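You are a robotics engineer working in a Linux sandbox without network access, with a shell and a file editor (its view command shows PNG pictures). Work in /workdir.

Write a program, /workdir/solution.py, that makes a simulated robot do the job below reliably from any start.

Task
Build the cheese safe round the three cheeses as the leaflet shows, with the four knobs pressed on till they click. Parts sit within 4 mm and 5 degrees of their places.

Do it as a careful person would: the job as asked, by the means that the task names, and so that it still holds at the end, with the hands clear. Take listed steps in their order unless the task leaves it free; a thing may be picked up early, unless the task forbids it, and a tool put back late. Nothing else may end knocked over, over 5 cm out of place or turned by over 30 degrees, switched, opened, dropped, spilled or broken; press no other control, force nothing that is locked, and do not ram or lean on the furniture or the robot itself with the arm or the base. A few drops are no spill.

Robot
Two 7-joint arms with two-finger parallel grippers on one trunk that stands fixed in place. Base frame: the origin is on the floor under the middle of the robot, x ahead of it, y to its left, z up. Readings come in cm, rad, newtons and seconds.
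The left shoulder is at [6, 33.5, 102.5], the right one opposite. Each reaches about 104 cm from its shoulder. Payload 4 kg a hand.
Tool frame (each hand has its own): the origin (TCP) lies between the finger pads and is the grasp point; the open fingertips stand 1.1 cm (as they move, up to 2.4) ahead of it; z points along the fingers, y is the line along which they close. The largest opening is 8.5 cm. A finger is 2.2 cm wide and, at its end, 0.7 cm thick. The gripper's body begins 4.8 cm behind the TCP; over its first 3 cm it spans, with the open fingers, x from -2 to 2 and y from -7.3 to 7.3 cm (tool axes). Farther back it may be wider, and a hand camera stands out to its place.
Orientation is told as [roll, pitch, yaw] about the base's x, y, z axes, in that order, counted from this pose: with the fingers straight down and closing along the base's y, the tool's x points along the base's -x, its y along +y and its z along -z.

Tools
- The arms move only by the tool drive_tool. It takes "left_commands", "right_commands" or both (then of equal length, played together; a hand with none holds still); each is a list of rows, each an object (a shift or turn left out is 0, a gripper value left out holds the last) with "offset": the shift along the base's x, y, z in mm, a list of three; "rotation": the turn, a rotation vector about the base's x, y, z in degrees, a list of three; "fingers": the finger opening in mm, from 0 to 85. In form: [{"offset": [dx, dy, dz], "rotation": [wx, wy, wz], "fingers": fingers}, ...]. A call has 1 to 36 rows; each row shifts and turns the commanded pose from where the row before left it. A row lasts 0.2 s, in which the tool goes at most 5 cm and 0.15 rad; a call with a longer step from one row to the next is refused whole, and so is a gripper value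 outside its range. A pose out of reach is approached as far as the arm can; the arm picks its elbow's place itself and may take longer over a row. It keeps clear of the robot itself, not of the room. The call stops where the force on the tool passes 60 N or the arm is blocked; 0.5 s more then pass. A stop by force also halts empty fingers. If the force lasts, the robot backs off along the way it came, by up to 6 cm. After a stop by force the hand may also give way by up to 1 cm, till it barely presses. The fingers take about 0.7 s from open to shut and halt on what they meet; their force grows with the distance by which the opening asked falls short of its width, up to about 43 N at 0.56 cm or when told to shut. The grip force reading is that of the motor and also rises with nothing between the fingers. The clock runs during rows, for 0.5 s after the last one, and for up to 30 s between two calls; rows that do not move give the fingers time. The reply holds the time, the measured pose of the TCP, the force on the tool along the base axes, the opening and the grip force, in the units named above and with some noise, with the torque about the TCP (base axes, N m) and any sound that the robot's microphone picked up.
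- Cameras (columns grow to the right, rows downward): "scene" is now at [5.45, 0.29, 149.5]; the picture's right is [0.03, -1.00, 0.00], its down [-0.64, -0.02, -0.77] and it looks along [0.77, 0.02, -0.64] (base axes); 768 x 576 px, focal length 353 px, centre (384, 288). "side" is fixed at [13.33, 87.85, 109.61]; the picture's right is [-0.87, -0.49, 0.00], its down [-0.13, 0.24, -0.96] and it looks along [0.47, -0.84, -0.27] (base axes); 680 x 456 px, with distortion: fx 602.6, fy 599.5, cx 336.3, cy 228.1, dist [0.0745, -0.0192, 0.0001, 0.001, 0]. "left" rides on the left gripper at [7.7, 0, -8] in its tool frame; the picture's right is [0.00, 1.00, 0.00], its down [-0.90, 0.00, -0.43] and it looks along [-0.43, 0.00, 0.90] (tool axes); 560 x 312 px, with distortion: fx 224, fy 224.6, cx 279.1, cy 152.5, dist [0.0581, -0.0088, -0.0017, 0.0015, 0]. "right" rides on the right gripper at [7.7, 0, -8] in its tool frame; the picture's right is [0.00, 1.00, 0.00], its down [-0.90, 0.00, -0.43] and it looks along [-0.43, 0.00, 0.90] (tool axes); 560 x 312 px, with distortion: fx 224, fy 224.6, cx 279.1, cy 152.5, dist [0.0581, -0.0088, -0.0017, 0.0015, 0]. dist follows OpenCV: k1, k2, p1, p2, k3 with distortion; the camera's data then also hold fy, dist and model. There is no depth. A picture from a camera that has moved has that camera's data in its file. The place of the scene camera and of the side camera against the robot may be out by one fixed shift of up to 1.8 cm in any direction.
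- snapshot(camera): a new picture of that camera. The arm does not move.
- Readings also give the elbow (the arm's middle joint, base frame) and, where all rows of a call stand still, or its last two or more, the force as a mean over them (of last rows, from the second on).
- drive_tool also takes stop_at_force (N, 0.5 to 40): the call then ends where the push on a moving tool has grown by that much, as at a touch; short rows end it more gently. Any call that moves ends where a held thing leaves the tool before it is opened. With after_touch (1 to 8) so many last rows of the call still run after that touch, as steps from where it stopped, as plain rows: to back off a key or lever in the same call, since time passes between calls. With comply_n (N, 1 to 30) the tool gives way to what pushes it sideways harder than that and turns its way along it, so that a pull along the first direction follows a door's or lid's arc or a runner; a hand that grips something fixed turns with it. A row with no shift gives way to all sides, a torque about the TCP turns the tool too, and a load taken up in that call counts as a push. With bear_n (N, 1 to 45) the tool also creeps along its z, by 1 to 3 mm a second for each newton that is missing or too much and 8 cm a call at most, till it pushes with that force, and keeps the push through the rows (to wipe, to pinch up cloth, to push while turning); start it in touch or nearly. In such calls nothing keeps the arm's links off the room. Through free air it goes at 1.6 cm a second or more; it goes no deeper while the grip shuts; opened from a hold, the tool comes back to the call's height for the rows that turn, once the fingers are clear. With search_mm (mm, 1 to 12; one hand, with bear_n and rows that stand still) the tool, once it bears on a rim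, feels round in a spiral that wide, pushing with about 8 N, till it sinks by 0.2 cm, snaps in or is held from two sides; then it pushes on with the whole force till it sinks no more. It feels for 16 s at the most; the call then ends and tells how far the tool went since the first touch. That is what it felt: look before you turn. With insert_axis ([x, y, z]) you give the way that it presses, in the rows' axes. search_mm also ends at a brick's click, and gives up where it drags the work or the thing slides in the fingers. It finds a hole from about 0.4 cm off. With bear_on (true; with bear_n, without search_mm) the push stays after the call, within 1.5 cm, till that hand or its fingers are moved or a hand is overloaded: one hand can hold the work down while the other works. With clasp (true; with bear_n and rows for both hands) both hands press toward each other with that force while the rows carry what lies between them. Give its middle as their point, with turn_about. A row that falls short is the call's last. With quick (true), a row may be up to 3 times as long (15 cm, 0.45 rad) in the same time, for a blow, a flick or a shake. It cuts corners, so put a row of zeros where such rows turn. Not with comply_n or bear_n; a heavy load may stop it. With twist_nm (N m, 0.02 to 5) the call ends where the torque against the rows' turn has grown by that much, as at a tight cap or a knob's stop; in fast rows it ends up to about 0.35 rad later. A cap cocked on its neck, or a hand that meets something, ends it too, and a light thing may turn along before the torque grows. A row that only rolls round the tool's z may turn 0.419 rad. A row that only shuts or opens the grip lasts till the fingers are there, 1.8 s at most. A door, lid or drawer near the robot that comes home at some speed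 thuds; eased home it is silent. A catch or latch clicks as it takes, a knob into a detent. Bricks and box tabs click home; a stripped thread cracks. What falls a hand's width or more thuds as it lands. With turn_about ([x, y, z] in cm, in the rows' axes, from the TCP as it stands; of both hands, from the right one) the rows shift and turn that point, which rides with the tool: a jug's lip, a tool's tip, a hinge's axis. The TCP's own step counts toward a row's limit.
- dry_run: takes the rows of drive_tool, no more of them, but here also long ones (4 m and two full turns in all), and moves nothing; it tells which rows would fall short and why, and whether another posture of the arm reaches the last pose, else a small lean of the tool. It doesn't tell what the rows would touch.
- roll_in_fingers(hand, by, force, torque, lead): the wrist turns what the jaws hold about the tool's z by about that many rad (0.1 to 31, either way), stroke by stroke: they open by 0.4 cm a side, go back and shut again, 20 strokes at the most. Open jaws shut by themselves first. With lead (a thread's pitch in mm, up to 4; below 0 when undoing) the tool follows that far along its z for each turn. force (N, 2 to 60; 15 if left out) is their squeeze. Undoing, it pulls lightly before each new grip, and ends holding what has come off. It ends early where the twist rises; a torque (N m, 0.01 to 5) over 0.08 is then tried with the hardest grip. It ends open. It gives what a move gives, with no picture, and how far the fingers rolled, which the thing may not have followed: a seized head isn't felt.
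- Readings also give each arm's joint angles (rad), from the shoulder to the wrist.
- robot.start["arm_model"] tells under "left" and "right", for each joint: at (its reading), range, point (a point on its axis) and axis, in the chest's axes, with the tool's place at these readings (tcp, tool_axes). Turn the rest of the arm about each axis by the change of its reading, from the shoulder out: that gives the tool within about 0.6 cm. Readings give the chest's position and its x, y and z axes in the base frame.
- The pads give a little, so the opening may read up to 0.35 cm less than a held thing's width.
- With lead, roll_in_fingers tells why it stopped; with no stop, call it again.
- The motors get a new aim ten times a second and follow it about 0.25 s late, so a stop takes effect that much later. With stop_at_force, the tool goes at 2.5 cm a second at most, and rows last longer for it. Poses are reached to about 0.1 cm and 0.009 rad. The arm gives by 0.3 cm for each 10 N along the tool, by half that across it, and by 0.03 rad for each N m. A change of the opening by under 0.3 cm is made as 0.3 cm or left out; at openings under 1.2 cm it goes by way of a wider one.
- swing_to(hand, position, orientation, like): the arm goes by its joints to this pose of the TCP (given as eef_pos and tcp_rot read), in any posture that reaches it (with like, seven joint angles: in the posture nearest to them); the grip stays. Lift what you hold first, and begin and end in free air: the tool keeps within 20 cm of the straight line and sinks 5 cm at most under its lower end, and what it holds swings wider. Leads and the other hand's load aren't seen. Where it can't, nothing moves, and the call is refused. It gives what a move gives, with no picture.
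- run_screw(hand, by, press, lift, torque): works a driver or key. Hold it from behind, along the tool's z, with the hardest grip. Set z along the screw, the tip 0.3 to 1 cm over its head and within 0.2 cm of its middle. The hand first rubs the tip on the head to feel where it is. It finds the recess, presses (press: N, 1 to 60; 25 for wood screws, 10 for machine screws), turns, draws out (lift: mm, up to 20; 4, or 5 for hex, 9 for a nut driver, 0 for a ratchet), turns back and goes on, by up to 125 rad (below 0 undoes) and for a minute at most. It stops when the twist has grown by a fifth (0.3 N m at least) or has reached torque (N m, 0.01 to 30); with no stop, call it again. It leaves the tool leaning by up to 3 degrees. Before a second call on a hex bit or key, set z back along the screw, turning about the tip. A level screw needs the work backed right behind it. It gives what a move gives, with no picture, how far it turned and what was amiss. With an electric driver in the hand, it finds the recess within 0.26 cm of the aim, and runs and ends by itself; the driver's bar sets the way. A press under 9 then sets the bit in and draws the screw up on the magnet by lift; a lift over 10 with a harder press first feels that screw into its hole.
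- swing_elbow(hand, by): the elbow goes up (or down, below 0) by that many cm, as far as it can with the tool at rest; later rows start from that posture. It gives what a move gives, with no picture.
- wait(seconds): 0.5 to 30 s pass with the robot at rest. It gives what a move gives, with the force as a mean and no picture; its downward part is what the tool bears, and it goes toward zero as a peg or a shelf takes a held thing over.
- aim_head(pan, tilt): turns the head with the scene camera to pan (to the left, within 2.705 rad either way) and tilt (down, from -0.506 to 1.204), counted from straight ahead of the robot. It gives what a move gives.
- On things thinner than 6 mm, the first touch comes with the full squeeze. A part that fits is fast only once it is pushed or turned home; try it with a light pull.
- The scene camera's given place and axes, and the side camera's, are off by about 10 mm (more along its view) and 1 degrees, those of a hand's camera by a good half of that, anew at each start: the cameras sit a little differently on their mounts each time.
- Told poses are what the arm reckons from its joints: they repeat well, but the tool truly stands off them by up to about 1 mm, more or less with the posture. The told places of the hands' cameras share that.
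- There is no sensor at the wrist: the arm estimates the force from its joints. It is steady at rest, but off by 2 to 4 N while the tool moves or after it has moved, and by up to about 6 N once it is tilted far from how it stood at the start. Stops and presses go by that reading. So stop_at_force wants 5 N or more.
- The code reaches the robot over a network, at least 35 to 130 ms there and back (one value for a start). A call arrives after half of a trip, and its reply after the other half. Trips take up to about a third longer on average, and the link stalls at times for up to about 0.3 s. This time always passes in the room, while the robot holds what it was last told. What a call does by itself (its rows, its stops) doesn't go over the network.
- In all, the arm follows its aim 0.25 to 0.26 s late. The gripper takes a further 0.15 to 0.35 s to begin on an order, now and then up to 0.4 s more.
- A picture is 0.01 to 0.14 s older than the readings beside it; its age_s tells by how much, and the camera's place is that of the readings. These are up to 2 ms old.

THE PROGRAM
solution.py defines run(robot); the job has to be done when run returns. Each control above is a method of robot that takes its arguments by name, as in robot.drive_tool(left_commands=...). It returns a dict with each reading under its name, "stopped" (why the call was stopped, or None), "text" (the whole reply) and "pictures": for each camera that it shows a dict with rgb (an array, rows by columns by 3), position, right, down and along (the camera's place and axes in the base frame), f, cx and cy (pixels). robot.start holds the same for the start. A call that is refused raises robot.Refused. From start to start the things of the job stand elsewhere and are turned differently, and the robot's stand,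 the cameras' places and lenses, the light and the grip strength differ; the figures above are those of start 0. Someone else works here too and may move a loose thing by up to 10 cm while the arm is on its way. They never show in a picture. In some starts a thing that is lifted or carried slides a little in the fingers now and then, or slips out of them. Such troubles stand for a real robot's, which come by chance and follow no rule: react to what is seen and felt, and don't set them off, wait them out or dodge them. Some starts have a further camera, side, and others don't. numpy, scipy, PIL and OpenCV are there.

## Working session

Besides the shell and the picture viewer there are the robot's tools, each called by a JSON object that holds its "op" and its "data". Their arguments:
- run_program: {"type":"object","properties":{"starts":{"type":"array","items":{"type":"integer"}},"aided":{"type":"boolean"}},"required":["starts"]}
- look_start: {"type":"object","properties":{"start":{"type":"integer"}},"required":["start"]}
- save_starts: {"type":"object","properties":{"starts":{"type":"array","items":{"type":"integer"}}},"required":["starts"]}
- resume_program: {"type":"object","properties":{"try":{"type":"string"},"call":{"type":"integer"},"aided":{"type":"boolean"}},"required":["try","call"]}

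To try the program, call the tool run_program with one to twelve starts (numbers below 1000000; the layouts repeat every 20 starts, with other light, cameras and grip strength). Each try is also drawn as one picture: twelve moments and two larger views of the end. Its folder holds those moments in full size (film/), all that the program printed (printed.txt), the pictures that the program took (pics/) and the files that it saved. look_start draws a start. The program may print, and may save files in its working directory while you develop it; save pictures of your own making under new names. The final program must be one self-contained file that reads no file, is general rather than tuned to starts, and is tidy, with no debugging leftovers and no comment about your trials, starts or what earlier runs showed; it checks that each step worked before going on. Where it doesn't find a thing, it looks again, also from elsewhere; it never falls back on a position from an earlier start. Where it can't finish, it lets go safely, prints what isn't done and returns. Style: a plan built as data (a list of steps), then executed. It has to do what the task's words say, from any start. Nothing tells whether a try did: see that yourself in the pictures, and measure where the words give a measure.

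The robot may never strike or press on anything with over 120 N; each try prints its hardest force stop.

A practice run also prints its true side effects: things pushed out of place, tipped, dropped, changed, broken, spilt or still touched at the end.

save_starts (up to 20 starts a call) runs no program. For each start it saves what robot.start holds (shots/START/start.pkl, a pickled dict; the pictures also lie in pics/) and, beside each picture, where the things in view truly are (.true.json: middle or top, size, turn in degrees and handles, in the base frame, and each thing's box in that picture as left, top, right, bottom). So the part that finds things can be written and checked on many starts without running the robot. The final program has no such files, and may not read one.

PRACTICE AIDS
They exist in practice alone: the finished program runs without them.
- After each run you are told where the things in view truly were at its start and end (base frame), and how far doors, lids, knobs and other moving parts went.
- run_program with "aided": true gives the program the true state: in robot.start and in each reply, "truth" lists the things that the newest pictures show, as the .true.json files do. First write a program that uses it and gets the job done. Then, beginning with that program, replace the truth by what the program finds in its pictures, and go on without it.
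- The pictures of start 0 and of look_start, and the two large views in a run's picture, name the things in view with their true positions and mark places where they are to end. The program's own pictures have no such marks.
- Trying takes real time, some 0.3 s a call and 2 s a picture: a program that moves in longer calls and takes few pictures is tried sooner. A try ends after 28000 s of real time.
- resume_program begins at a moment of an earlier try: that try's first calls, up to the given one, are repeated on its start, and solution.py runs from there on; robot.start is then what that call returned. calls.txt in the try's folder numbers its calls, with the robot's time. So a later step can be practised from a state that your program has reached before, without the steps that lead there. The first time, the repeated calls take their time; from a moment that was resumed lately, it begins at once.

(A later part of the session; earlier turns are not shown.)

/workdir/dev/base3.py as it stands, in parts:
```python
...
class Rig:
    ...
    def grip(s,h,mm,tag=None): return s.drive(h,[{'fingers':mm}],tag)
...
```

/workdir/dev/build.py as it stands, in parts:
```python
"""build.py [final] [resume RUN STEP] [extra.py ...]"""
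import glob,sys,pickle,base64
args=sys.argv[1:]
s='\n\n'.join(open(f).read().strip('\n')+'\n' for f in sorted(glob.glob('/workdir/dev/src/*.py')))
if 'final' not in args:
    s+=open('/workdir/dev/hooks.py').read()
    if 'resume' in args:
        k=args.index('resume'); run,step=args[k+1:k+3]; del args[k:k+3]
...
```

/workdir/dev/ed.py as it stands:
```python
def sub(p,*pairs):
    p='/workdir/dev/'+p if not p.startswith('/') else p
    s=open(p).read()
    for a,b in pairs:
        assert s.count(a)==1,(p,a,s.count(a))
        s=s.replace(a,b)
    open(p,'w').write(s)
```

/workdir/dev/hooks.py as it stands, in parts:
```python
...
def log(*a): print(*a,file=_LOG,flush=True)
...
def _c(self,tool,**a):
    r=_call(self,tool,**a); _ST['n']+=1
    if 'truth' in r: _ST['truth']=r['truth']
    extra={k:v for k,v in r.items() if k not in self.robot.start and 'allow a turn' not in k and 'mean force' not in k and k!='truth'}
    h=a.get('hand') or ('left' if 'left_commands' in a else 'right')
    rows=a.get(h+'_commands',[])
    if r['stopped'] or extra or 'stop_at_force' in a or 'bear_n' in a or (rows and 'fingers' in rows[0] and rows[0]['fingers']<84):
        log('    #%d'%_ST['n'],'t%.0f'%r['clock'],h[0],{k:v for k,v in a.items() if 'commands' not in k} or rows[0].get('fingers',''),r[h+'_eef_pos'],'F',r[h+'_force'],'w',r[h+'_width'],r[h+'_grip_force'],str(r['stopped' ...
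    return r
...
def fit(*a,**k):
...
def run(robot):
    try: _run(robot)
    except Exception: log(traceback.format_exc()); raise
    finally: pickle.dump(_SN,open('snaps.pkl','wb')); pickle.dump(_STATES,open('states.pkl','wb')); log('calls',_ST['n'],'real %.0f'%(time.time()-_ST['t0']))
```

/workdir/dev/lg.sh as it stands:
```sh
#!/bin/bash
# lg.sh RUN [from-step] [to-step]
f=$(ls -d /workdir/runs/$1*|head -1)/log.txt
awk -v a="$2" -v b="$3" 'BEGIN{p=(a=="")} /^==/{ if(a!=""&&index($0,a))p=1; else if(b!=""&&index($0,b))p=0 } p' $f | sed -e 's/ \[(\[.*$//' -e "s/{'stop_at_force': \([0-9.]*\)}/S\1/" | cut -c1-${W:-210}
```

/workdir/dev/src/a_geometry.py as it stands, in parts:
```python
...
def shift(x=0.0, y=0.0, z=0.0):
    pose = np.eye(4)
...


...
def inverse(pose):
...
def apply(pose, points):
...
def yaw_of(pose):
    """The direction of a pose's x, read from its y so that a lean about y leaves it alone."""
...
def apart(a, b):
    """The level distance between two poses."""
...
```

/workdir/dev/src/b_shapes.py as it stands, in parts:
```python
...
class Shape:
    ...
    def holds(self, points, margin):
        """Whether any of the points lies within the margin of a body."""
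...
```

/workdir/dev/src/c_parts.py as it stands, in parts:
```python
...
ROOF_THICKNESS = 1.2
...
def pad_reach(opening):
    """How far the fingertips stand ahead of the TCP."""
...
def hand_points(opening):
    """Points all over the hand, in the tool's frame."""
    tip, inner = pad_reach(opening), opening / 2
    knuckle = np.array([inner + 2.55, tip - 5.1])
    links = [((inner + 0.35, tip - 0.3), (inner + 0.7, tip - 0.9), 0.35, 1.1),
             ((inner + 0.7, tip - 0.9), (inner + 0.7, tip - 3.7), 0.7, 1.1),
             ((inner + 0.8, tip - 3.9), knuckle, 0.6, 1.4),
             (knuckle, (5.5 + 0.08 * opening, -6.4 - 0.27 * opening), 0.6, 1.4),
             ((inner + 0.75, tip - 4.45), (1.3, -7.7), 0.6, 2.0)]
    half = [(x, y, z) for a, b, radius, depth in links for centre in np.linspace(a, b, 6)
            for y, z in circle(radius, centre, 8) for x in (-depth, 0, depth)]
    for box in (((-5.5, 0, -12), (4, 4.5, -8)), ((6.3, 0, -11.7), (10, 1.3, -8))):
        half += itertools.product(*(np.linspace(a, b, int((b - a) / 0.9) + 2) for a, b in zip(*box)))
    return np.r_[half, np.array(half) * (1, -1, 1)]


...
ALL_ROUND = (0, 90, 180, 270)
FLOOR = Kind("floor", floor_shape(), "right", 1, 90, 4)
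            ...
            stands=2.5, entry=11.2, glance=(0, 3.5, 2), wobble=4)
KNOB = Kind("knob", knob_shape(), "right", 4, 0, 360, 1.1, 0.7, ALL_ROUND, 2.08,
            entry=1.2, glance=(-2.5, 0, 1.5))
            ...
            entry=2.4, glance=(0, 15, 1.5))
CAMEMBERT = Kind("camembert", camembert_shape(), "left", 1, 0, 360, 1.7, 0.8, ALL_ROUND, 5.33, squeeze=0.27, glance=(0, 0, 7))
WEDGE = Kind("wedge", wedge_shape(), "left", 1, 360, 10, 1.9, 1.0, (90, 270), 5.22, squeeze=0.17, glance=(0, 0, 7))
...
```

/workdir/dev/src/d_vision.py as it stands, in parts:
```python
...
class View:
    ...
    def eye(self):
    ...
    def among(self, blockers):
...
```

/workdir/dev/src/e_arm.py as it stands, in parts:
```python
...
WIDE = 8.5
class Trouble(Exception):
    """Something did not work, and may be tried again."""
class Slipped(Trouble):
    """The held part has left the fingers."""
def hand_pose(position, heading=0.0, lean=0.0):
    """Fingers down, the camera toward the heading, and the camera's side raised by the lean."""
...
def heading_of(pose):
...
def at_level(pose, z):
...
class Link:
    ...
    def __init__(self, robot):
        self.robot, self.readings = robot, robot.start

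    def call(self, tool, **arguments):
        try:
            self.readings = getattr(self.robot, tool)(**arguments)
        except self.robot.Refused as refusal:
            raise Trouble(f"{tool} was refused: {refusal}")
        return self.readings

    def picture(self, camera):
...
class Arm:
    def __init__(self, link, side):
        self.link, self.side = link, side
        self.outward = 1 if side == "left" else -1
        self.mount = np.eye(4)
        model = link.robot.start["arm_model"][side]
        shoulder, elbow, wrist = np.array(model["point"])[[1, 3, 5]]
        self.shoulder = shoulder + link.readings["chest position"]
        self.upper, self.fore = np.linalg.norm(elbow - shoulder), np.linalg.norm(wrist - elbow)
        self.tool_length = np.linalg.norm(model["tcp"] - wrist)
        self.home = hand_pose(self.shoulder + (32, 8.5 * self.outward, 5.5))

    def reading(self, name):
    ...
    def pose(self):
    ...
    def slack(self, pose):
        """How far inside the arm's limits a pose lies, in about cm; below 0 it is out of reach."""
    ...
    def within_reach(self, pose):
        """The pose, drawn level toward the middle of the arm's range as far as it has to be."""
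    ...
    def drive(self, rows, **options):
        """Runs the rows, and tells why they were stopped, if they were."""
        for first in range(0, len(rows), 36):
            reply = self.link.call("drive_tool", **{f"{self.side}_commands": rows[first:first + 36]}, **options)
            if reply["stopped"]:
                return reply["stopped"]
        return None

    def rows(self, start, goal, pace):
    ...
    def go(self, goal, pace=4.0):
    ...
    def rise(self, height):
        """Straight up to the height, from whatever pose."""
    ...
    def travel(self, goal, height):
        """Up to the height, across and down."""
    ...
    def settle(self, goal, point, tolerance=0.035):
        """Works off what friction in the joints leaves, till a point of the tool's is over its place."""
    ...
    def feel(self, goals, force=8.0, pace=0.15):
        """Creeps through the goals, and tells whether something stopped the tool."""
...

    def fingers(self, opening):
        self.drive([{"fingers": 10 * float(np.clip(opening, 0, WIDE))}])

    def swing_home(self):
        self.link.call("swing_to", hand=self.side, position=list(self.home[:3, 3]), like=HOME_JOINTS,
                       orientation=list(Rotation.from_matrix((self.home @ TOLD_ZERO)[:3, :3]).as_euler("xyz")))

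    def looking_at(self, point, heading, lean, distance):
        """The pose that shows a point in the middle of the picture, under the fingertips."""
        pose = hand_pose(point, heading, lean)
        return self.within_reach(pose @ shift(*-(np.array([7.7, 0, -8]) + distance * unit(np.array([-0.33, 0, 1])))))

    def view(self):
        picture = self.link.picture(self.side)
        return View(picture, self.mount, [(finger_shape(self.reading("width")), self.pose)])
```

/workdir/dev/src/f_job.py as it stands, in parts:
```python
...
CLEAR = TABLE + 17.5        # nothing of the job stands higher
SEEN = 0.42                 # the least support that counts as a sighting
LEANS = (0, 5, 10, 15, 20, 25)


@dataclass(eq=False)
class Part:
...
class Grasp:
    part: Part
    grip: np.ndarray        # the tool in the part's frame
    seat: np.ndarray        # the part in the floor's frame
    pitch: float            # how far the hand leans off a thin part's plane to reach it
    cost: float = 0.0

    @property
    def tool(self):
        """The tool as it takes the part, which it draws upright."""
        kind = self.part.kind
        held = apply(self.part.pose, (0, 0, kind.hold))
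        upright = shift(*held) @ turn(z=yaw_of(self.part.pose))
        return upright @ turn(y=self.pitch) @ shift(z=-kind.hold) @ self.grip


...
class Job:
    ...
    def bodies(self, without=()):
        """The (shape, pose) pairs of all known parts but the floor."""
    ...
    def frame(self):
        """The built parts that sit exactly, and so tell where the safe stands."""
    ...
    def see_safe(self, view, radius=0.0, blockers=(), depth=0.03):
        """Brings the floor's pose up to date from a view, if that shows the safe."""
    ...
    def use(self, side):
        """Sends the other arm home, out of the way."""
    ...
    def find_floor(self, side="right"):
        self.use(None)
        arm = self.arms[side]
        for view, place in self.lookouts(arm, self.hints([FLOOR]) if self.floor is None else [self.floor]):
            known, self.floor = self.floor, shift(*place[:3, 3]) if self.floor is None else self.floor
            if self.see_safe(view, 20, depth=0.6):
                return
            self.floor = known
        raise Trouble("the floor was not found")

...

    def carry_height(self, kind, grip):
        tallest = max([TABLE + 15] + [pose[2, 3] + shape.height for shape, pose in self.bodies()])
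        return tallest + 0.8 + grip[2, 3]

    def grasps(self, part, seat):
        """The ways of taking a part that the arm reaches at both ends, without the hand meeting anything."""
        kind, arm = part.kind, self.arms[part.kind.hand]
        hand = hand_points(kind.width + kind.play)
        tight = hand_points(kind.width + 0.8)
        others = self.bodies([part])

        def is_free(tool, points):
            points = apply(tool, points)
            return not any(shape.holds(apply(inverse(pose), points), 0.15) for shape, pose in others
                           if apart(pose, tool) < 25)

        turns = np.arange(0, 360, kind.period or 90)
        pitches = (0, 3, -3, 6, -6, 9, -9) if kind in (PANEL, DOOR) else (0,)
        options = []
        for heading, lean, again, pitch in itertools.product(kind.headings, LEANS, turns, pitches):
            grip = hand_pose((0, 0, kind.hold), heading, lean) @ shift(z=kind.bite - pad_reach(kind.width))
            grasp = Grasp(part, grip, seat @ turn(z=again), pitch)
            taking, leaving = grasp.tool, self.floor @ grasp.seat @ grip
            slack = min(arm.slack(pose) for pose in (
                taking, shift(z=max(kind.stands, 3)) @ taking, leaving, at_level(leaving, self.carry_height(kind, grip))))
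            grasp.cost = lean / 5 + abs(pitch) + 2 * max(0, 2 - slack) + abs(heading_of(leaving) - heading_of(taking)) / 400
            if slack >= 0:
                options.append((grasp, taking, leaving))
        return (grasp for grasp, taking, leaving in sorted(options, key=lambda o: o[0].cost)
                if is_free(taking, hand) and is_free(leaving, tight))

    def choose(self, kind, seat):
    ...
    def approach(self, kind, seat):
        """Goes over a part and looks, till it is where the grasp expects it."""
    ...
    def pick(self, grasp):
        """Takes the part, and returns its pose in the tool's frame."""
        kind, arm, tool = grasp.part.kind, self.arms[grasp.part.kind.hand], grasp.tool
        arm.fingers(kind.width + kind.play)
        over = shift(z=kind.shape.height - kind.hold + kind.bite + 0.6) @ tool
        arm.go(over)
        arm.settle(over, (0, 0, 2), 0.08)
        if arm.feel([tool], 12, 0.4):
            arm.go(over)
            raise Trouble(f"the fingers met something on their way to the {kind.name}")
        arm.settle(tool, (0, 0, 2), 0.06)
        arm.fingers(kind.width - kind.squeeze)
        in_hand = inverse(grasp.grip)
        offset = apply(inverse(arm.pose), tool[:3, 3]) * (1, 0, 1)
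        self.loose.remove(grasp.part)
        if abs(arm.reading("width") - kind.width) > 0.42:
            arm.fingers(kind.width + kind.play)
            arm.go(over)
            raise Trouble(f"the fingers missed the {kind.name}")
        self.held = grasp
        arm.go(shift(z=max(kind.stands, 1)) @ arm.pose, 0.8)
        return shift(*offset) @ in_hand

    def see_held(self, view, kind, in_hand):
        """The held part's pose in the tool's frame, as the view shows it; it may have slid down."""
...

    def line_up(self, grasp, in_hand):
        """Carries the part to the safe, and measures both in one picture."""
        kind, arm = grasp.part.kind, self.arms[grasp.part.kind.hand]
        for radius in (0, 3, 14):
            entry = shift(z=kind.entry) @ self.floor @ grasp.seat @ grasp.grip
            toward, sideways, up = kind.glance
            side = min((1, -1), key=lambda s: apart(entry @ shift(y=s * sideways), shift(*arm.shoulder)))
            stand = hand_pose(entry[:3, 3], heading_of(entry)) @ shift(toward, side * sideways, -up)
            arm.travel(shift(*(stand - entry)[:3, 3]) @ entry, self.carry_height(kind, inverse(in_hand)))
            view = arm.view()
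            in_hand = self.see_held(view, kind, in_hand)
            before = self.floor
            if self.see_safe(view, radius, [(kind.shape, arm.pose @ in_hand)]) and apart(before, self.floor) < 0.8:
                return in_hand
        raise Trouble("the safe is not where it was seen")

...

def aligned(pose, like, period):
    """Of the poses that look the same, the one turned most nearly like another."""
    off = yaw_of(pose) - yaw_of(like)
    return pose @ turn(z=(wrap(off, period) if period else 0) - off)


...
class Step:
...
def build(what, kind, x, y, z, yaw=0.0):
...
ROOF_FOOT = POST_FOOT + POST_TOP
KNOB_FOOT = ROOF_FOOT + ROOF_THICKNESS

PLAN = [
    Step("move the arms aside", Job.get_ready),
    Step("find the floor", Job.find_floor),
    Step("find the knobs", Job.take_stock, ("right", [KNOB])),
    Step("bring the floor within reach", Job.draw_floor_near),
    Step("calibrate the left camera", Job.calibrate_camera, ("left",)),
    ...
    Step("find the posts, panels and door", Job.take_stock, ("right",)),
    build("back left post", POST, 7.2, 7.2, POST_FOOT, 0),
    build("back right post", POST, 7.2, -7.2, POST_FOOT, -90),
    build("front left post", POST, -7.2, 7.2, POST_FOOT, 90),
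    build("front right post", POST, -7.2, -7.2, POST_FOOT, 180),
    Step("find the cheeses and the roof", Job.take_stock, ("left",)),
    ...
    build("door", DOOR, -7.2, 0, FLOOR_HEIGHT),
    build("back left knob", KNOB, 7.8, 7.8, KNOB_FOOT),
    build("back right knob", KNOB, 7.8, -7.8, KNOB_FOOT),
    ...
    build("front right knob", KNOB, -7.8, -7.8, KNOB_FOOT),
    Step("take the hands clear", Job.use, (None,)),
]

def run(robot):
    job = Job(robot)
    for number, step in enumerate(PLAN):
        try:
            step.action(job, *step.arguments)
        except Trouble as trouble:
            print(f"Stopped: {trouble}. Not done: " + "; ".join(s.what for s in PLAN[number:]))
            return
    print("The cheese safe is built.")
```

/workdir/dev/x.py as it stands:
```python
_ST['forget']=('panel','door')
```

```bash
cd /workdir
python3 - <<'E'
import sys; sys.path.insert(0,'dev')
from ed import sub
sub('src/e_arm.py',
("""        self.robot, self.readings = robot, robot.start
""","""        self.robot, self.readings = robot, robot.start
        self.clicks = 0
"""),
("""            raise Trouble(f"{tool} was refused: {refusal}")
""","""            raise Trouble(f"{tool} was refused: {refusal}")
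        self.clicks += any(sound in str(self.readings.get("heard")) for sound in ("snap", "click"))
"""),
("""        self.mount = np.eye(4)
""","""        self.mount = np.eye(4)
        self.grip = None        # the opening and the force with which the fingers took what they hold
"""),
("""            if reply["stopped"]:
                return reply["stopped"]
        return None
""","""            self.check_grip()
            if reply["stopped"]:
                return reply["stopped"]
        return None

    def check_grip(self):
        if self.grip and (self.reading("width") < self.grip[0] - 0.3 or self.reading("grip_force") < 0.25 * self.grip[1]):
            self.grip = None
            raise Slipped(f"the {self.side} hand lost its part")
"""),
("""    def fingers(self, opening):
        self.drive([{"fingers": 10 * float(np.clip(opening, 0, WIDE))}])
""","""    def fingers(self, opening):
        self.grip = None
        self.drive([{"fingers": 10 * float(np.clip(opening, 0, WIDE))}])

    def take(self, width, squeeze):
        \"\"\"Closes on something of this width, and tells whether it is there.\"\"\"
        self.fingers(width - squeeze)
        self.link.call("wait", seconds=0.5)
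        if abs(self.reading("width") - width) < 0.35 and self.reading("grip_force") > 1:
            self.grip = self.reading("width"), self.reading("grip_force")
        return bool(self.grip)
"""),
("""        picture = self.link.picture(self.side)
""","""        picture = self.link.picture(self.side)
        self.check_grip()
"""))
sub('src/f_job.py',
("""        arm.fingers(kind.width - kind.squeeze)
        in_hand = inverse(grasp.grip)
        offset = apply(inverse(arm.pose), tool[:3, 3]) * (1, 0, 1)
        self.loose.remove(grasp.part)
        if abs(arm.reading("width") - kind.width) > 0.42:
""","""        self.loose.remove(grasp.part)
        if not arm.take(kind.width, kind.squeeze):
"""),
("""        self.held = grasp
        arm.go(shift(z=max(kind.stands, 1)) @ arm.pose, 0.8)
        return shift(*offset) @ in_hand
""","""        self.held = grasp
        grasp.in_hand = shift(*apply(inverse(arm.pose), tool[:3, 3]) * (1, 0, 1)) @ inverse(grasp.grip)
        arm.go(shift(z=max(kind.stands, 1)) @ arm.pose, 0.8)
"""),
("""        \"\"\"Takes the part, and returns its pose in the tool's frame.\"\"\"
""",""),
("""    cost: float = 0.0
""","""    cost: float = 0.0
    in_hand: np.ndarray = None  # the part in the tool's frame, once it is held
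"""))
s=open('dev/src/f_job.py').read()
a=s.index('    def line_up(self'); b=s.index('def aligned(')
s=s[:a]+'''    def line_up(self, grasp):
        """Carries the part to the safe, and measures both in one picture."""
        kind, arm = grasp.part.kind, self.arms[grasp.part.kind.hand]
        sure = apart(arm.pose, self.floor @ grasp.seat @ grasp.grip) < 1
        for radius in (0, 0, 3, 14, 14):
            entry = shift(z=kind.entry) @ self.floor @ grasp.seat @ grasp.grip
            toward, sideways, up = kind.glance
            side = min((1, -1), key=lambda s: apart(entry @ shift(y=s * sideways), shift(*arm.shoulder)))
            stand = hand_pose(entry[:3, 3], heading_of(entry)) @ shift(toward, side * sideways, -up)
            stand = shift(*(stand - entry)[:3, 3]) @ entry
            height = self.carry_height(inverse(grasp.in_hand))
            low = stand[2, 3] < height - 2
            arm.travel(arm.within_reach(at_level(stand, max(height, stand[2, 3])) if not (sure and low) else stand), height)
            view = arm.view()
            grasp.in_hand = self.see_held(view, kind, grasp.in_hand)
            before = self.floor
            seen = self.see_safe(view, radius, [(kind.shape, arm.pose @ grasp.in_hand)])
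            if seen and (sure or not low) and apart(before, self.floor) < 0.8:
                return
            sure = seen and apart(before, self.floor) < 0.8
        raise Trouble("the safe is not where it was seen")

    def lower(self, grasp, seated):
        """Lowers the held part till it is seated, and tells whether it got there."""
        kind, arm = grasp.part.kind, self.arms[grasp.part.kind.hand]
        over = shift(z=kind.entry + 0.5) @ seated
        arm.go(at_level(over, max(arm.pose[2, 3], over[2, 3])))
        arm.go(over, 1.5)
        arm.settle(over, grasp.in_hand[:3, 3])
        for _ in range(3):
            if arm.pose[2, 3] > seated[2, 3] + kind.entry - 0.35 and kind.entry > 1:
                arm.feel([shift(z=kind.entry - 0.6) @ seated], 7, 0.1)
                if arm.pose[2, 3] > seated[2, 3] + kind.entry - 0.35:
                    break
            arm.feel([shift(z=-0.1) @ seated], 8, 0.3 if kind.entry > 3 else 0.15)
            if arm.pose[2, 3] < seated[2, 3] + 0.3:
                return True
        arm.go(at_level(arm.pose, over[2, 3] + 0.5), 1)
        return False

    def put_in(self, grasp):
        for dx, dy in ((0, 0), (0, 0), (0.12, 0), (-0.12, 0), (0, 0.12), (0, -0.12)):
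            self.line_up(grasp)
            if self.lower(grasp, self.floor @ grasp.seat @ inverse(grasp.in_hand) @ shift(dx, dy)):
                return
        raise Trouble(f"the {grasp.part.kind.name} would not go in")

    def let_go(self, grasp):
        kind, arm = grasp.part.kind, self.arms[grasp.part.kind.hand]
        arm.fingers(kind.width + 0.8)
        self.held = None
        arm.go(shift(z=kind.shape.height - kind.hold + kind.bite + 1) @ arm.pose, 1.5)

    def inspect(self, part):
        """How far a built part stands off its seat, in cm and degrees."""
        kind, arm = part.kind, self.arms[part.kind.hand]
        arm.go(arm.within_reach(at_level(arm.pose, max(arm.pose[2, 3] + 3, CLEAR + 2))))
        arm.fingers(WIDE)
        view = arm.view()
        self.see_safe(view, 1)
        with view.among(self.bodies([part]) + [(FLOOR.shape, self.floor)]):
            seen = fit([view], kind.shape, self.floor @ part.pose, [0.3, 0.3, 0.15, 1, 1, 3 * (kind.period > 0)])
        return inverse(self.floor @ part.pose) @ seen.pose, seen.support

    def build_in(self, kind, seat):
        if self.held is None:
            self.pick(self.approach(kind, seat))
        grasp = self.held
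        self.clicks_before = self.link.clicks
        self.put_in(grasp)
        self.let_go(grasp)
        part = Part(kind, grasp.seat)
        self.built.append(part)
        self.inspect(part)

    def press_home(self):
        """Presses the newest knob with the shut fingertips till it clicks."""
        arm, knob = self.arms[KNOB.hand], self.built[-1]
        if self.link.clicks > self.clicks_before:
            return
        top = apply(self.floor @ knob.pose, (0, 0, KNOB.shape.height))
        touch = shift(*(top - arm.pose[:3, 3])) @ arm.pose @ shift(z=-pad_reach(0))
        arm.go(arm.within_reach(at_level(arm.pose, touch[2, 3] + 3)))
        arm.fingers(0)
        arm.go(shift(z=0.6) @ touch, 1.5)
        arm.settle(shift(z=0.6) @ touch, (0, 0, pad_reach(0)), 0.08)
        rest = arm.reading("force")[2]
        for _ in range(25):
            drift = (touch - arm.pose)[:2, 3]
            arm.drive([{"offset": [*(3 * drift), -1.5]}] * 2)
            if self.link.clicks > self.clicks_before or arm.reading("force")[2] - rest > 38 or arm.pose[2, 3] < touch[2, 3] - 0.7:
                break
        for _ in range(25):
            if arm.pose[2, 3] > touch[2, 3] + 0.3:
                break
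            drift = (touch - arm.pose)[:2, 3]
            arm.drive([{"offset": [*(2 * drift), 2.5]}] * 3)
        arm.rise(touch[2, 3] + 3)
        if self.link.clicks == self.clicks_before:
            raise Trouble("the knob did not click")

    def recover(self, trouble):
        """Brings the hands up, ready for another go."""
        if isinstance(trouble, Slipped):
            self.held = None
            raise SystemExit
        for arm in self.arms.values():
            if not arm.grip:
                arm.rise(CLEAR + 3)
                arm.fingers(WIDE)


'''+s[b:]
s=s.replace("def carry_height(self, kind, grip):","def carry_height(self, grip):").replace("self.carry_height(kind, grip)","self.carry_height(grip)")
a=s.index('    build("back left knob"'); b=s.index('    Step("take the hands clear"')
s=s[:a]+''.join(f'''    build("{n} knob", KNOB, {x}, {y}, KNOB_FOOT),
    Step("click the {n} knob home", Job.press_home),
''' for n,x,y in (("back left",7.8,7.8),("back right",7.8,-7.8),("front left",-7.8,7.8),("front right",-7.8,-7.8)))+s[b:]
s=s.replace("KNOB_FOOT = ROOF_FOOT + ROOF_THICKNESS\n","KNOB_FOOT = ROOF_FOOT + ROOF_THICKNESS + 0.1\n")
a=s.index('def run(robot)')
s=s[:a]+'''def run(robot):
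    job = Job(robot)
    for number, step in enumerate(PLAN):
        for attempt in range(ATTEMPTS):
            try:
                step.action(job, *step.arguments)
                break
            except Trouble as trouble:
                last = trouble
                job.recover(trouble)
        else:
            print(f"Stopped: {last}. Not done: " + "; ".join(s.what for s in PLAN[number:]))
            return
    print("The cheese safe is built.")
'''
s=s.replace("LEANS = (0, 5, 10, 15, 20, 25)\n","LEANS = (0, 5, 10, 15, 20, 25)\nATTEMPTS = 2\n")
s=s.replace("            raise SystemExit\n","            self.use(None)\n            self.link.picture('scene')\n            raise RuntimeError('slip')\n")
open('dev/src/f_job.py','w').write(s)
sub('hooks.py',("    except Exception: log(traceback.format_exc()); raise","    except Exception as e: log(traceback.format_exc()); print('EXC',repr(e),_ST['step'])"),
("if r['stopped'] or extra or","if r['stopped'] or extra or (tool=='drive_tool' and 'click' in _ST['step'] and r[h+'_force'][2]>6) or"))
E
python3 dev/build.py resume 019 "back left knob"
```

```text
019_start31 call 444 back left knob
1384 lines
```

{"op": "resume_program", "data": {"try": "019_start31", "call": 444, "aided": true}}

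```text
start 31: the program ran to its end; ended at 882 s after 234 calls; force stops 0; side effects: safe knob2 is still touched; picture: runs/022_start31/film.png
truly, at the start (base frame, cm): cheese safe floor middle [53.2, 5.3, 75.3], turned -82.0 degrees; grooved post middle [43.8, -21.0, 81.4], turned -78.0 degrees; grooved post middle [44.9, -26.1, 81.4], turned 12.0 degrees; grooved post middle [46.0, -31.2, 81.4], turned -78.0 degrees; grooved post middle [47.0, -36.3, 81.4], turned 12.0 degrees; gauze panel middle [51.4, -27.4, 79.3], turned -78.0 degrees; gauze panel middle [55.3, -26.6, 79.3], turned -78.0 degrees; gauze panel middle [59.2, -25.8, 79.3], turned -78.0 degrees; sliding gauze door middle [63.4, -24.9, 81.1], turned -78.0 degrees; small camembert middle [41.0, 44.0, 75.7], turned 1.0 degrees; blue cheese wedge middle [41.1, 36.2, 76.0], turned 1.0 degrees; waxed gouda block middle [41.2, 29.3, 75.7], turned 1.0 degrees; cheese safe roof middle [56.8, 36.9, 76.5], turned -89.0 degrees; brass knob middle [37.8, -22.3, 75.4], turned -78.0 degrees; brass knob middle [38.8, -27.3, 75.4], turned -78.0 degrees; brass knob middle [39.9, -32.4, 75.4], turned -78.0 degrees
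truly, at the end (base frame, cm): cheese safe floor middle [48.8, 4.8, 75.3], turned -82.0 degrees; grooved post middle [55.0, 12.9, 81.9], turned 8.0 degrees; grooved post middle [40.7, 11.0, 81.9], turned 98.0 degrees; grooved post middle [56.9, -1.3, 81.9], turned -82.0 degrees; grooved post middle [42.6, -3.3, 81.9], turned -172.0 degrees; gauze panel middle [47.8, 12.0, 81.5], turned 8.0 degrees; gauze panel middle [55.9, 5.8, 81.5], turned -82.0 degrees; gauze panel middle [49.8, -2.3, 81.5], turned 7.0 degrees; sliding gauze door middle [41.6, 3.9, 83.3], turned -82.0 degrees; small camembert middle [50.9, 7.9, 77.9], turned 8.0 degrees; blue cheese wedge middle [51.6, 1.7, 78.2], turned 8.0 degrees; waxed gouda block middle [45.4, 4.5, 77.9], turned 98.0 degrees; cheese safe roof middle [48.8, 4.8, 88.7], turned -82.0 degrees; brass knob middle [55.5, 13.6, 88.9], turned -159.0 degrees; brass knob middle [57.6, -1.9, 88.9], turned -70.0 degrees; brass knob middle [39.9, 11.6, 91.0], turned -63.0 degrees
Stopped: the knob would not go in. Not done: front left knob; click the front left knob home; front right knob; click the front right knob home; take the hands clear
```

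```bash
cd /workdir && dev/lg.sh 022
```

```text
== back left knob  (call 444, 72 s real)
  choose (37.83 -22.25 74.42 y-0.0 t0.0) pick h90 lean 5 pitch 0 -> h8 cost 1.2
  p0 recognise knob ['(37.93 -22.34 74.38 y-0.0 t0.0)0.78'] | 0.78
    #449 t651 r 38.8 [37.81, -22.31, 83.24] F [-0.1, -2.4, 2.3] w 3.84 0.0  
    settle 1 [-0.04 -0.03 -0.01] J [ 0.1  0.5 -0.2  2.2 -0.   0.4  1.3]
    #452 t655 r S12 [37.96, -22.49, 77.15] F [-0.6, -1.1, 1.8] w 3.84 0.1  
    settle 0 [ 0.03 -0.01  0.05] J [ 0.1  0.6 -0.1  2.2 -0.   0.3  1.3]
    #453 t656 r 0.0 [37.96, -22.49, 77.14] F [-0.8, -0.8, 2.0] w 2.04 26.9  
  p1 held [0.05 0.08 0.09 | 0.0 0.0 0.0] 0.89 0.84 0.44 0.34
  p1 safe True (48.75 4.78 74.00 y7.7 t0.0) 0.80
    settle 1 [ 0.   -0.02  0.02] J [ 0.9  1.   0.3  0.7 -0.2  1.4 -0.5]
    #463 t669 r S7 [55.24, 13.53, 91.16] F [-0.9, 0.2, 2.0] w 2.04 26.7  
    #464 t671 r S8 [55.25, 13.61, 90.7] F [-0.4, -1.4, 2.4] w 2.04 26.9  
    #465 t672 r 28.799999999999997 [55.14, 13.6, 90.5] F [-0.4, -1.5, 0.0] w 2.97 0.0  
  p2 safe True (48.73 4.79 74.00 y7.7 t0.0) 0.89 0.89 0.38 0.36 0.32
  p2 inspect [-0.13 -0.08 -0.15 | -0.3 -0.9 -0.0] 0.72
== click the back left knob home  (call 470, 95 s real)
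    #472 t680 r 0.0 [55.13, 13.59, 95.16] F [-2.1, -1.1, 2.0] w 0.0 19.2  
    settle 0 [0.05 0.04 0.04] J [ 0.9  1.   0.3  0.7 -0.2  1.4 -0.5]
    #476 t684 r  [55.27, 13.56, 92.38] F [-1.0, -1.9, 6.5] w 0.0 17.1  
    #477 t684 r  [55.27, 13.56, 92.36] F [-1.0, -0.9, 9.3] w 0.0 16.4  
    #478 t685 r  [55.28, 13.58, 92.35] F [-1.1, -1.0, 13.2] w 0.0 17.4  
    #479 t686 r  [55.31, 13.61, 92.26] F [-1.4, -1.2, 16.4] w 0.0 16.7  {'heard': 'snap'}
    #480 t688 r  [55.18, 13.47, 92.26] F [0.1, 0.0, 7.4] w 0.0 17.0  
== back right knob  (call 483, 106 s real)
  choose (38.82 -27.33 74.41 y-0.0 t0.0) pick h-0 lean 0 pitch 0 -> h8 cost 0.0
  p3 recognise knob ['(38.88 -27.36 74.29 y-0.0 t0.0)0.67'] | 0.67
    #488 t698 r 38.8 [38.81, -27.35, 83.2] F [-0.9, 0.2, 1.7] w 3.87 0.2  
    settle 0 [-0.01  0.04  0.04] J [ 0.4  0.5  0.3  2.2 -0.4  0.4  0.2]
    #490 t700 r S12 [38.85, -27.39, 76.96] F [-1.4, -1.4, 1.1] w 3.87 0.0  
    settle 0 [-0.03 -0.04 -0.05] J [ 0.4  0.6  0.3  2.2 -0.4  0.4  0.2]
    #491 t702 r 0.0 [38.9, -27.38, 76.97] F [-1.7, -2.0, 1.7] w 2.04 26.5  
  p4 held [0.09 -0.05 0.17 | 0.1 -0.0 0.0] 0.88 0.75 0.42 0.36
  p4 safe True (48.84 4.83 74.00 y7.5 t0.0) 0.79
    settle 2 [-0.04  0.01  0.01] J [ 0.7  0.8  0.4  1.1 -0.3  1.3 -0.2]
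    #502 t715 r S7 [57.53, -1.79, 91.0] F [-1.4, -0.2, 1.8] w 2.04 26.8  
    #503 t717 r S8 [57.54, -1.85, 90.5] F [-2.7, 0.1, 3.2] w 2.04 26.6  
    #504 t718 r 28.799999999999997 [57.5, -1.87, 90.33] F [-2.4, -2.1, 0.3] w 2.97 0.1  
  p5 safe True (48.85 4.86 74.00 y7.5 t0.0) 0.86 0.86 0.36 0.32 0.26
  p5 inspect [0.04 -0.05 -0.07 | -0.1 0.0 -0.0] 0.74
== click the back right knob home  (call 509, 127 s real)
    #511 t726 r 0.0 [57.51, -1.81, 95.27] F [-2.3, 0.1, 1.1] w 0.0 22.1  
    settle 0 [ 0.01 -0.03 -0.06] J [ 0.7  0.8  0.4  1.  -0.3  1.3 -0.3]
    #515 t730 r  [57.63, -1.81, 92.39] F [-0.4, -0.1, 6.3] w 0.0 17.1  
    #516 t731 r  [57.65, -1.82, 92.37] F [-0.9, -0.1, 10.8] w 0.0 16.8  
    #517 t732 r  [57.71, -1.81, 92.35] F [-0.9, -0.6, 14.4] w 0.0 16.8  
    #518 t733 r  [57.71, -1.83, 92.26] F [-1.5, -1.4, 17.8] w 0.0 16.5  {'heard': 'snap'}
    #519 t734 r  [57.57, -1.85, 92.27] F [0.9, -0.6, 6.7] w 0.0 17.0  
== front left knob  (call 522, 139 s real)
  choose (39.86 -32.43 74.41 y-0.0 t0.0) pick h-0 lean 0 pitch 0 -> h7 cost 0.0
  p6 recognise knob ['(39.98 -32.42 74.32 y-0.0 t0.0)0.68'] | 0.68 0.22
    #527 t744 r 38.8 [39.91, -32.42, 83.26] F [-0.6, -0.7, 1.5] w 3.87 0.2  
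    settle 2 [-0.01  0.   -0.02] J [ 0.3  0.5  0.3  2.2 -0.4  0.4  0.4]
    #531 t748 r S12 [39.96, -32.43, 77.09] F [-1.1, -0.9, 1.9] w 3.87 0.1  
    settle 0 [-0.03 -0.02  0.05] J [ 0.2  0.6  0.3  2.2 -0.4  0.4  0.4]
    #532 t750 r 0.0 [39.97, -32.43, 77.1] F [-1.3, -0.6, 2.0] w 2.04 26.5  
  p7 held [0.13 -0.05 0.20 | 0.0 0.0 0.0] 0.88 0.74 0.47 0.39
  p7 safe True (48.77 4.77 74.00 y7.4 t0.0) 0.80
    settle 2 [-0.01  0.04  0.22] J [ 1.1  0.7  0.3  1.3 -0.2  1.2 -0.7]
    #543 t763 r S7 [39.9, 11.53, 92.41] F [-1.0, -0.1, 2.2] w 2.04 26.5 stopped in row 7 (right hand): the force on the tool changed by as much as was asked; the commanded pose now lies on the row's line, as fa
  p8 held [0.01 0.05 -0.00 | 0.0 0.0 0.0] 0.84 0.79 0.49 0.47
  p8 safe True (48.78 4.77 74.00 y7.4 t0.0) 0.87
    settle 5 [0.04 0.04 0.21] J [ 1.1  0.7  0.3  1.3 -0.2  1.2 -0.7]
    #556 t774 r S7 [39.95, 11.63, 92.4] F [-1.5, -1.2, 3.0] w 2.04 27.2 stopped in row 7 (right hand): the force on the tool changed by as much as was asked; the commanded pose now lies on the row's line, as fa
  p9 held [-0.01 -0.01 0.01 | 0.0 -0.0 0.0] 0.84 0.80 0.49 0.49
  p9 safe True (48.77 4.74 74.00 y7.4 t0.0) 0.84
    settle 1 [0.03 0.01 0.22] J [ 1.1  0.7  0.2  1.3 -0.2  1.2 -0.7]
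    #565 t783 r S7 [40.0, 11.55, 92.41] F [-2.8, -0.4, 2.6] w 2.04 27.1 stopped in row 7 (right hand): the force on the tool changed by as much as was asked; the commanded pose now lies on the row's line, as fa
  p10 held [0.14 -0.02 0.00 | 0.1 -0.0 0.0] 0.83 0.78 0.69 0.52
  p10 safe True (48.80 4.75 74.00 y7.4 t0.0) 0.86
    settle 5 [0.03 0.03 0.23] J [ 1.1  0.7  0.2  1.3 -0.2  1.2 -0.7]
    #578 t794 r S7 [39.73, 11.59, 92.43] F [-2.6, -1.1, 1.5] w 2.04 27.1 stopped in row 7 (right hand): the force on the tool changed by as much as was asked; the commanded pose now lies on the row's line, as f
  p11 held [-0.05 0.04 0.00 | 0.0 0.0 -0.0] 0.76 0.64 0.52 0.47
  p11 safe True (48.77 4.77 74.00 y7.4 t0.0) 0.88
    settle 2 [ 0.03 -0.01  0.24] J [ 1.   0.7  0.2  1.3 -0.2  1.2 -0.7]
    #588 t803 r S7 [39.86, 11.39, 92.42] F [-1.8, -0.3, 0.9] w 2.04 26.6 stopped in row 7 (right hand): the force on the tool changed by as much as was asked; the commanded pose now lies on the row's line, as f
  p12 held [0.02 -0.00 -0.01 | 0.0 0.0 -0.0] 0.76 0.69 0.45 0.41
  p12 safe True (48.78 4.76 74.00 y7.4 t0.0) 0.87
    settle 4 [0.05 0.03 0.24] J [ 1.   0.7  0.2  1.3 -0.2  1.2 -0.7]
    #600 t814 r S7 [39.85, 11.74, 92.43] F [-1.9, -1.0, 1.8] w 2.04 26.6 stopped in row 8 (right hand): the force on the tool changed by as much as was asked; the commanded pose now lies on the row's line, as f
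  TROUBLE Trouble('the knob would not go in')
== front left knob  (call 602, 219 s real)
  p13 held [0.03 -0.01 -0.02 | 0.0 0.0 -0.0] 0.78 0.73 0.53 0.42
  p13 safe True (48.81 4.77 74.00 y7.4 t0.0) 0.86
    settle 2 [0.03 0.02 0.21] J [ 1.   0.7  0.2  1.3 -0.1  1.2 -0.7]
    #611 t824 r S7 [39.83, 11.48, 92.43] F [-2.9, -0.6, 0.3] w 2.04 26.5 stopped in row 8 (right hand): the force on the tool changed by as much as was asked; the commanded pose now lies on the row's line, as f
  p14 held [0.02 0.01 0.01 | 0.0 0.0 0.0] 0.79 0.72 0.47 0.48
  p14 safe True (48.81 4.77 74.00 y7.4 t0.0) 0.87
    settle 7 [-0.01  0.08  0.21] J [ 1.   0.7  0.2  1.3 -0.1  1.2 -0.7]
    #626 t837 r S7 [39.89, 11.55, 92.41] F [-1.8, -2.0, 2.4] w 2.04 27.3 stopped in row 7 (right hand): the force on the tool changed by as much as was asked; the commanded pose now lies on the row's line, as f
  p15 held [-0.02 -0.04 0.02 | 0.0 -0.0 0.0] 0.85 0.76 0.45 0.43
  p15 safe True (48.80 4.73 74.00 y7.4 t0.0) 0.85
    settle 4 [ 0.01 -0.03  0.22] J [ 1.   0.7  0.2  1.3 -0.1  1.2 -0.7]
    #638 t847 r S7 [39.96, 11.65, 92.42] F [-0.4, -1.1, 2.3] w 2.04 27.2 stopped in row 8 (right hand): the force on the tool changed by as much as was asked; the commanded pose now lies on the row's line, as f
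  p16 held [-0.01 0.01 -0.01 | 0.1 -0.0 0.0] 0.82 0.74 0.51 0.54
  p16 safe True (48.76 4.75 74.00 y7.4 t0.0) 0.86
    settle 7 [0.04 0.06 0.23] J [ 1.   0.7  0.2  1.3 -0.1  1.2 -0.7]
    #653 t860 r S7 [39.69, 11.56, 92.42] F [-3.0, -0.3, 2.4] w 2.04 26.8 stopped in row 7 (right hand): the force on the tool changed by as much as was asked; the commanded pose now lies on the row's line, as f
  p17 held [-0.00 0.02 -0.00 | 0.0 0.0 -0.0] 0.78 0.75 0.52 0.41
  p17 safe True (48.77 4.74 74.00 y7.5 t0.0) 0.89
    settle 7 [0.04 0.07 0.2 ] J [ 1.   0.7  0.2  1.3 -0.1  1.2 -0.7]
    #668 t873 r S7 [39.87, 11.4, 92.41] F [-2.0, -2.2, 3.1] w 2.04 26.9 stopped in row 6 (right hand): the force on the tool changed by as much as was asked; the commanded pose now lies on the row's line, as fa
  p18 held [0.02 -0.03 0.00 | 0.0 -0.0 -0.0] 0.86 0.80 0.52 0.40
  p18 safe True (48.76 4.75 74.00 y7.5 t0.0) 0.86
    settle 0 [0.03 0.01 0.23] J [ 1.   0.7  0.2  1.3 -0.1  1.2 -0.7]
    #676 t880 r S7 [39.69, 11.69, 92.41] F [-2.5, -1.5, -0.9] w 2.04 26.9 stopped in row 8 (right hand): the force on the tool changed by as much as was asked; the commanded pose now lies on the row's line, as 
  TROUBLE Trouble('the knob would not go in')
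calls 678 real 289
```

```bash
cd /workdir && python3 - <<'E'
import sys; sys.path.insert(0,'dev')
from ed import sub
sub('src/c_parts.py',
("for x in (-depth, 0, depth)]","for x in np.linspace(-depth, depth, int(depth / 0.3) + 2)]"),
("1.1, 0.7, ALL_ROUND, 2.08,","1.1, 0.7, range(0, 360, 45), 2.04,"),
("1.7, 0.8, ALL_ROUND, 5.33,","1.7, 0.8, range(0, 360, 45), 5.33,"))
sub('src/f_job.py',
("""        def is_free(tool, points):
            points = apply(tool, points)
            return not any(shape.holds(apply(inverse(pose), points), 0.15) for shape, pose in others
                           if apart(pose, tool) < 25)

        turns = np.arange(0, 360, kind.period or 90)
""","""        def is_free(tool, points, margin):
            points = apply(tool, points)
            return not any(shape.holds(apply(inverse(pose), points), margin) for shape, pose in others
                           if apart(pose, tool) < 25)

        turns = np.arange(0, 360, kind.period or 30)
"""),
("""        return (grasp for grasp, taking, leaving in sorted(options, key=lambda o: o[0].cost)
                if is_free(taking, hand) and is_free(leaving, tight))
""","""        for margin, penalty in ((0.4, 0), (0.15, 3)):
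            for grasp, taking, leaving in sorted(options, key=lambda option: option[0].cost):
                if is_free(taking, hand, margin) and is_free(leaving, tight, margin):
                    grasp.cost += penalty
                    yield grasp
"""),
("""        touch = shift(*(top - arm.pose[:3, 3])) @ arm.pose @ shift(z=-pad_reach(0))
        arm.go(arm.within_reach(at_level(arm.pose, touch[2, 3] + 3)))
        arm.fingers(0)
""","""        touches = [hand_pose(top, yaw_of(self.floor), lean) @ shift(z=-pad_reach(0)) for lean in LEANS]
        touch = next((pose for pose in touches if arm.slack(shift(z=3) @ pose) > 0.5), touches[-1])
        arm.travel(shift(z=3) @ touch, touch[2, 3] + 3)
        arm.fingers(0)
"""))
E
python3 dev/build.py resume 022 "front left knob"
```

```text
022_start31 call 522 front left knob
1388 lines
```

{"op": "resume_program", "data": {"try": "022_start31", "call": 522, "aided": true}}

```text
start 31: the program ran to its end; ended at 836 s after 77 calls; force stops 0; side effects: none; picture: runs/023_start31/film.png
truly, at the start (base frame, cm): cheese safe floor middle [53.2, 5.3, 75.3], turned -82.0 degrees; grooved post middle [43.8, -21.0, 81.4], turned -78.0 degrees; grooved post middle [44.9, -26.1, 81.4], turned 12.0 degrees; grooved post middle [46.0, -31.2, 81.4], turned -78.0 degrees; grooved post middle [47.0, -36.3, 81.4], turned 12.0 degrees; gauze panel middle [51.4, -27.4, 79.3], turned -78.0 degrees; gauze panel middle [55.3, -26.6, 79.3], turned -78.0 degrees; gauze panel middle [59.2, -25.8, 79.3], turned -78.0 degrees; sliding gauze door middle [63.4, -24.9, 81.1], turned -78.0 degrees; small camembert middle [41.0, 44.0, 75.7], turned 1.0 degrees; blue cheese wedge middle [41.1, 36.2, 76.0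], turned 1.0 degrees; waxed gouda block middle [41.2, 29.3, 75.7], turned 1.0 degrees; cheese safe roof middle [56.8, 36.9, 76.5], turned -89.0 degrees; brass knob middle [37.8, -22.3, 75.4], turned -78.0 degrees; brass knob middle [38.8, -27.3, 75.4], turned -78.0 degrees; brass knob middle [39.9, -32.4, 75.4], turned -78.0 degrees
truly, at the end (base frame, cm): cheese safe floor middle [48.8, 4.8, 75.3], turned -82.0 degrees; grooved post middle [55.0, 12.9, 81.9], turned 8.0 degrees; grooved post middle [40.7, 11.0, 81.9], turned 98.0 degrees; grooved post middle [56.9, -1.3, 81.9], turned -82.0 degrees; grooved post middle [42.6, -3.3, 81.9], turned -172.0 degrees; gauze panel middle [47.8, 12.0, 81.5], turned 8.0 degrees; gauze panel middle [55.9, 5.8, 81.5], turned -82.0 degrees; gauze panel middle [49.8, -2.3, 81.5], turned 7.0 degrees; sliding gauze door middle [41.7, 3.8, 83.3], turned -82.0 degrees; small camembert middle [50.9, 7.9, 77.9], turned 8.0 degrees; blue cheese wedge middle [51.6, 1.7, 78.2], turned 8.0 degrees; waxed gouda block middle [45.4, 4.5, 77.9], turned 98.0 degrees; cheese safe roof middle [48.8, 4.9, 88.7], turned -82.0 degrees; brass knob middle [55.5, 13.6, 88.9], turned -159.0 degrees; brass knob middle [57.6, -1.8, 88.9], turned -70.0 degrees; brass knob middle [40.0, 11.5, 88.9], turned -71.0 degrees
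The cheese safe is built.
```

```bash
cd /workdir && dev/lg.sh 023
```

```text
== front left knob  (call 522, 54 s real)
  choose (39.86 -32.43 74.41 y-0.0 t0.0) pick h-45 lean 0 pitch 0 -> h-38 cost 0.0
  p0 recognise knob ['(40.08 -32.48 74.48 y-0.0 t0.0)0.79'] | 0.79 0.28
    #527 t746 r 38.4 [39.8, -32.48, 83.24] F [-0.7, -1.1, 2.4] w 3.87 0.1  
    settle 1 [-0.01  0.06 -0.04] J [ 0.4  0.6  0.5  2.2 -0.5  0.5 -0.3]
    #530 t749 r S12 [40.07, -32.5, 77.23] F [-1.5, -1.1, 2.3] w 3.87 0.1  
    settle 0 [-0.02 -0.03  0.02] J [ 0.3  0.6  0.4  2.2 -0.6  0.4 -0.2]
    #531 t751 r 0.0 [40.08, -32.51, 77.24] F [-1.4, -0.9, 2.7] w 2.07 26.6  
  p1 held [0.01 0.04 -0.02 | 0.0 -0.0 0.0] 0.93 0.89 0.50 0.47
  p1 safe True (48.76 4.81 74.00 y7.5 t0.0) 0.92
    settle 2 [-0.03  0.03  0.  ] J [ 1.2  0.7  0.5  1.3 -0.3  1.2 -1.3]
    #542 t767 r S7 [40.02, 11.41, 91.32] F [-1.9, 0.2, 0.7] w 2.07 26.8  
    #543 t768 r S8 [40.09, 11.5, 90.77] F [-1.3, -0.5, 5.5] w 2.07 27.0  
    #544 t770 r 28.4 [40.07, 11.52, 90.5] F [-2.3, -0.7, 2.0] w 2.88 0.1  
  p2 safe True (48.76 4.79 74.00 y7.4 t0.0) 0.96
  p2 inspect [0.03 -0.03 0.12 | -0.4 -0.0 -0.0] 0.85
== click the front left knob home  (call 549, 78 s real)
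    #551 t778 r 0.0 [39.99, 11.47, 95.21] F [-1.8, -0.1, 0.8] w 0.0 19.7  
    settle 0 [-0.01 -0.02 -0.02] J [ 1.1  0.7  0.3  1.3 -0.2  1.2 -0.6]
    #555 t782 r  [40.05, 11.55, 92.36] F [-2.9, 0.1, 9.7] w 0.0 16.8  
    #556 t783 r  [40.02, 11.57, 92.35] F [-2.5, -0.5, 13.8] w 0.0 16.9  
    #557 t784 r  [40.0, 11.56, 92.26] F [-2.1, -1.2, 15.6] w 0.0 17.1  {'heard': 'snap'}
    #558 t785 r  [39.99, 11.5, 92.27] F [-1.1, 0.5, 6.1] w 0.0 17.1  
== front right knob  (call 560, 88 s real)
  choose (40.86 -37.54 74.37 y-0.0 t0.0) pick h45 lean 0 pitch 0 -> h52 cost 0.0
  p3 recognise knob ['(41.06 -37.59 74.34 y-0.0 t0.0)0.86'] | 0.86
    #565 t795 r 38.4 [40.82, -37.51, 83.22] F [-2.3, -1.6, 2.2] w 3.87 0.1  
    settle 0 [-0.03 -0.02 -0.06] J [ 0.1  0.5  0.2  2.2 -0.3  0.5  1.2]
    #567 t797 r S12 [41.15, -37.51, 77.11] F [-1.4, -0.8, 2.8] w 3.87 0.1  
    settle 1 [ 0.01 -0.03  0.06] J [ 0.   0.6  0.2  2.2 -0.3  0.4  1.2]
    #569 t799 r 0.0 [41.03, -37.64, 77.03] F [-0.9, -0.3, 1.2] w 2.07 27.5  
  p4 held [0.04 -0.04 0.11 | 0.0 0.0 0.0] 0.91 0.83 0.44 0.22
  p4 safe True (48.86 4.76 74.00 y7.5 t0.0) 0.85
    settle 1 [ 0.02  0.03 -0.02] J [ 0.8  0.5  0.2  1.6 -0.1  1.   0.3]
    #579 t812 r S7 [42.06, -3.99, 91.08] F [-2.3, -0.9, 2.6] w 2.07 26.5  
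    #580 t814 r S8 [42.09, -4.0, 90.56] F [-2.9, -1.8, 5.7] w 2.07 26.8  
    #581 t815 r 28.4 [42.09, -4.01, 90.36] F [-3.1, -0.7, 2.0] w 2.85 0.0  
  p5 safe True (48.87 4.72 74.00 y7.5 t0.0) 0.96
  p5 inspect [0.01 0.05 0.05 | 0.2 -0.1 0.0] 0.84
== click the front right knob home  (call 586, 109 s real)
    #588 t824 r 0.0 [42.21, -4.03, 95.22] F [-0.8, -1.0, 1.7] w 0.0 21.8  
    settle 0 [-0.04 -0.03  0.05] J [ 0.9  0.5  0.4  1.6 -0.2  1.1 -0.4]
    #592 t828 r  [42.21, -4.0, 92.37] F [-3.1, -0.9, 9.3] w 0.0 16.8  
    #593 t828 r  [42.21, -3.96, 92.34] F [-2.4, -1.3, 13.8] w 0.0 17.2  
    #594 t830 r  [42.2, -3.96, 92.26] F [-3.3, -1.1, 18.0] w 0.0 17.2  {'heard': 'snap'}
== take the hands clear  (call 597, 121 s real)
calls 599 real 122
```

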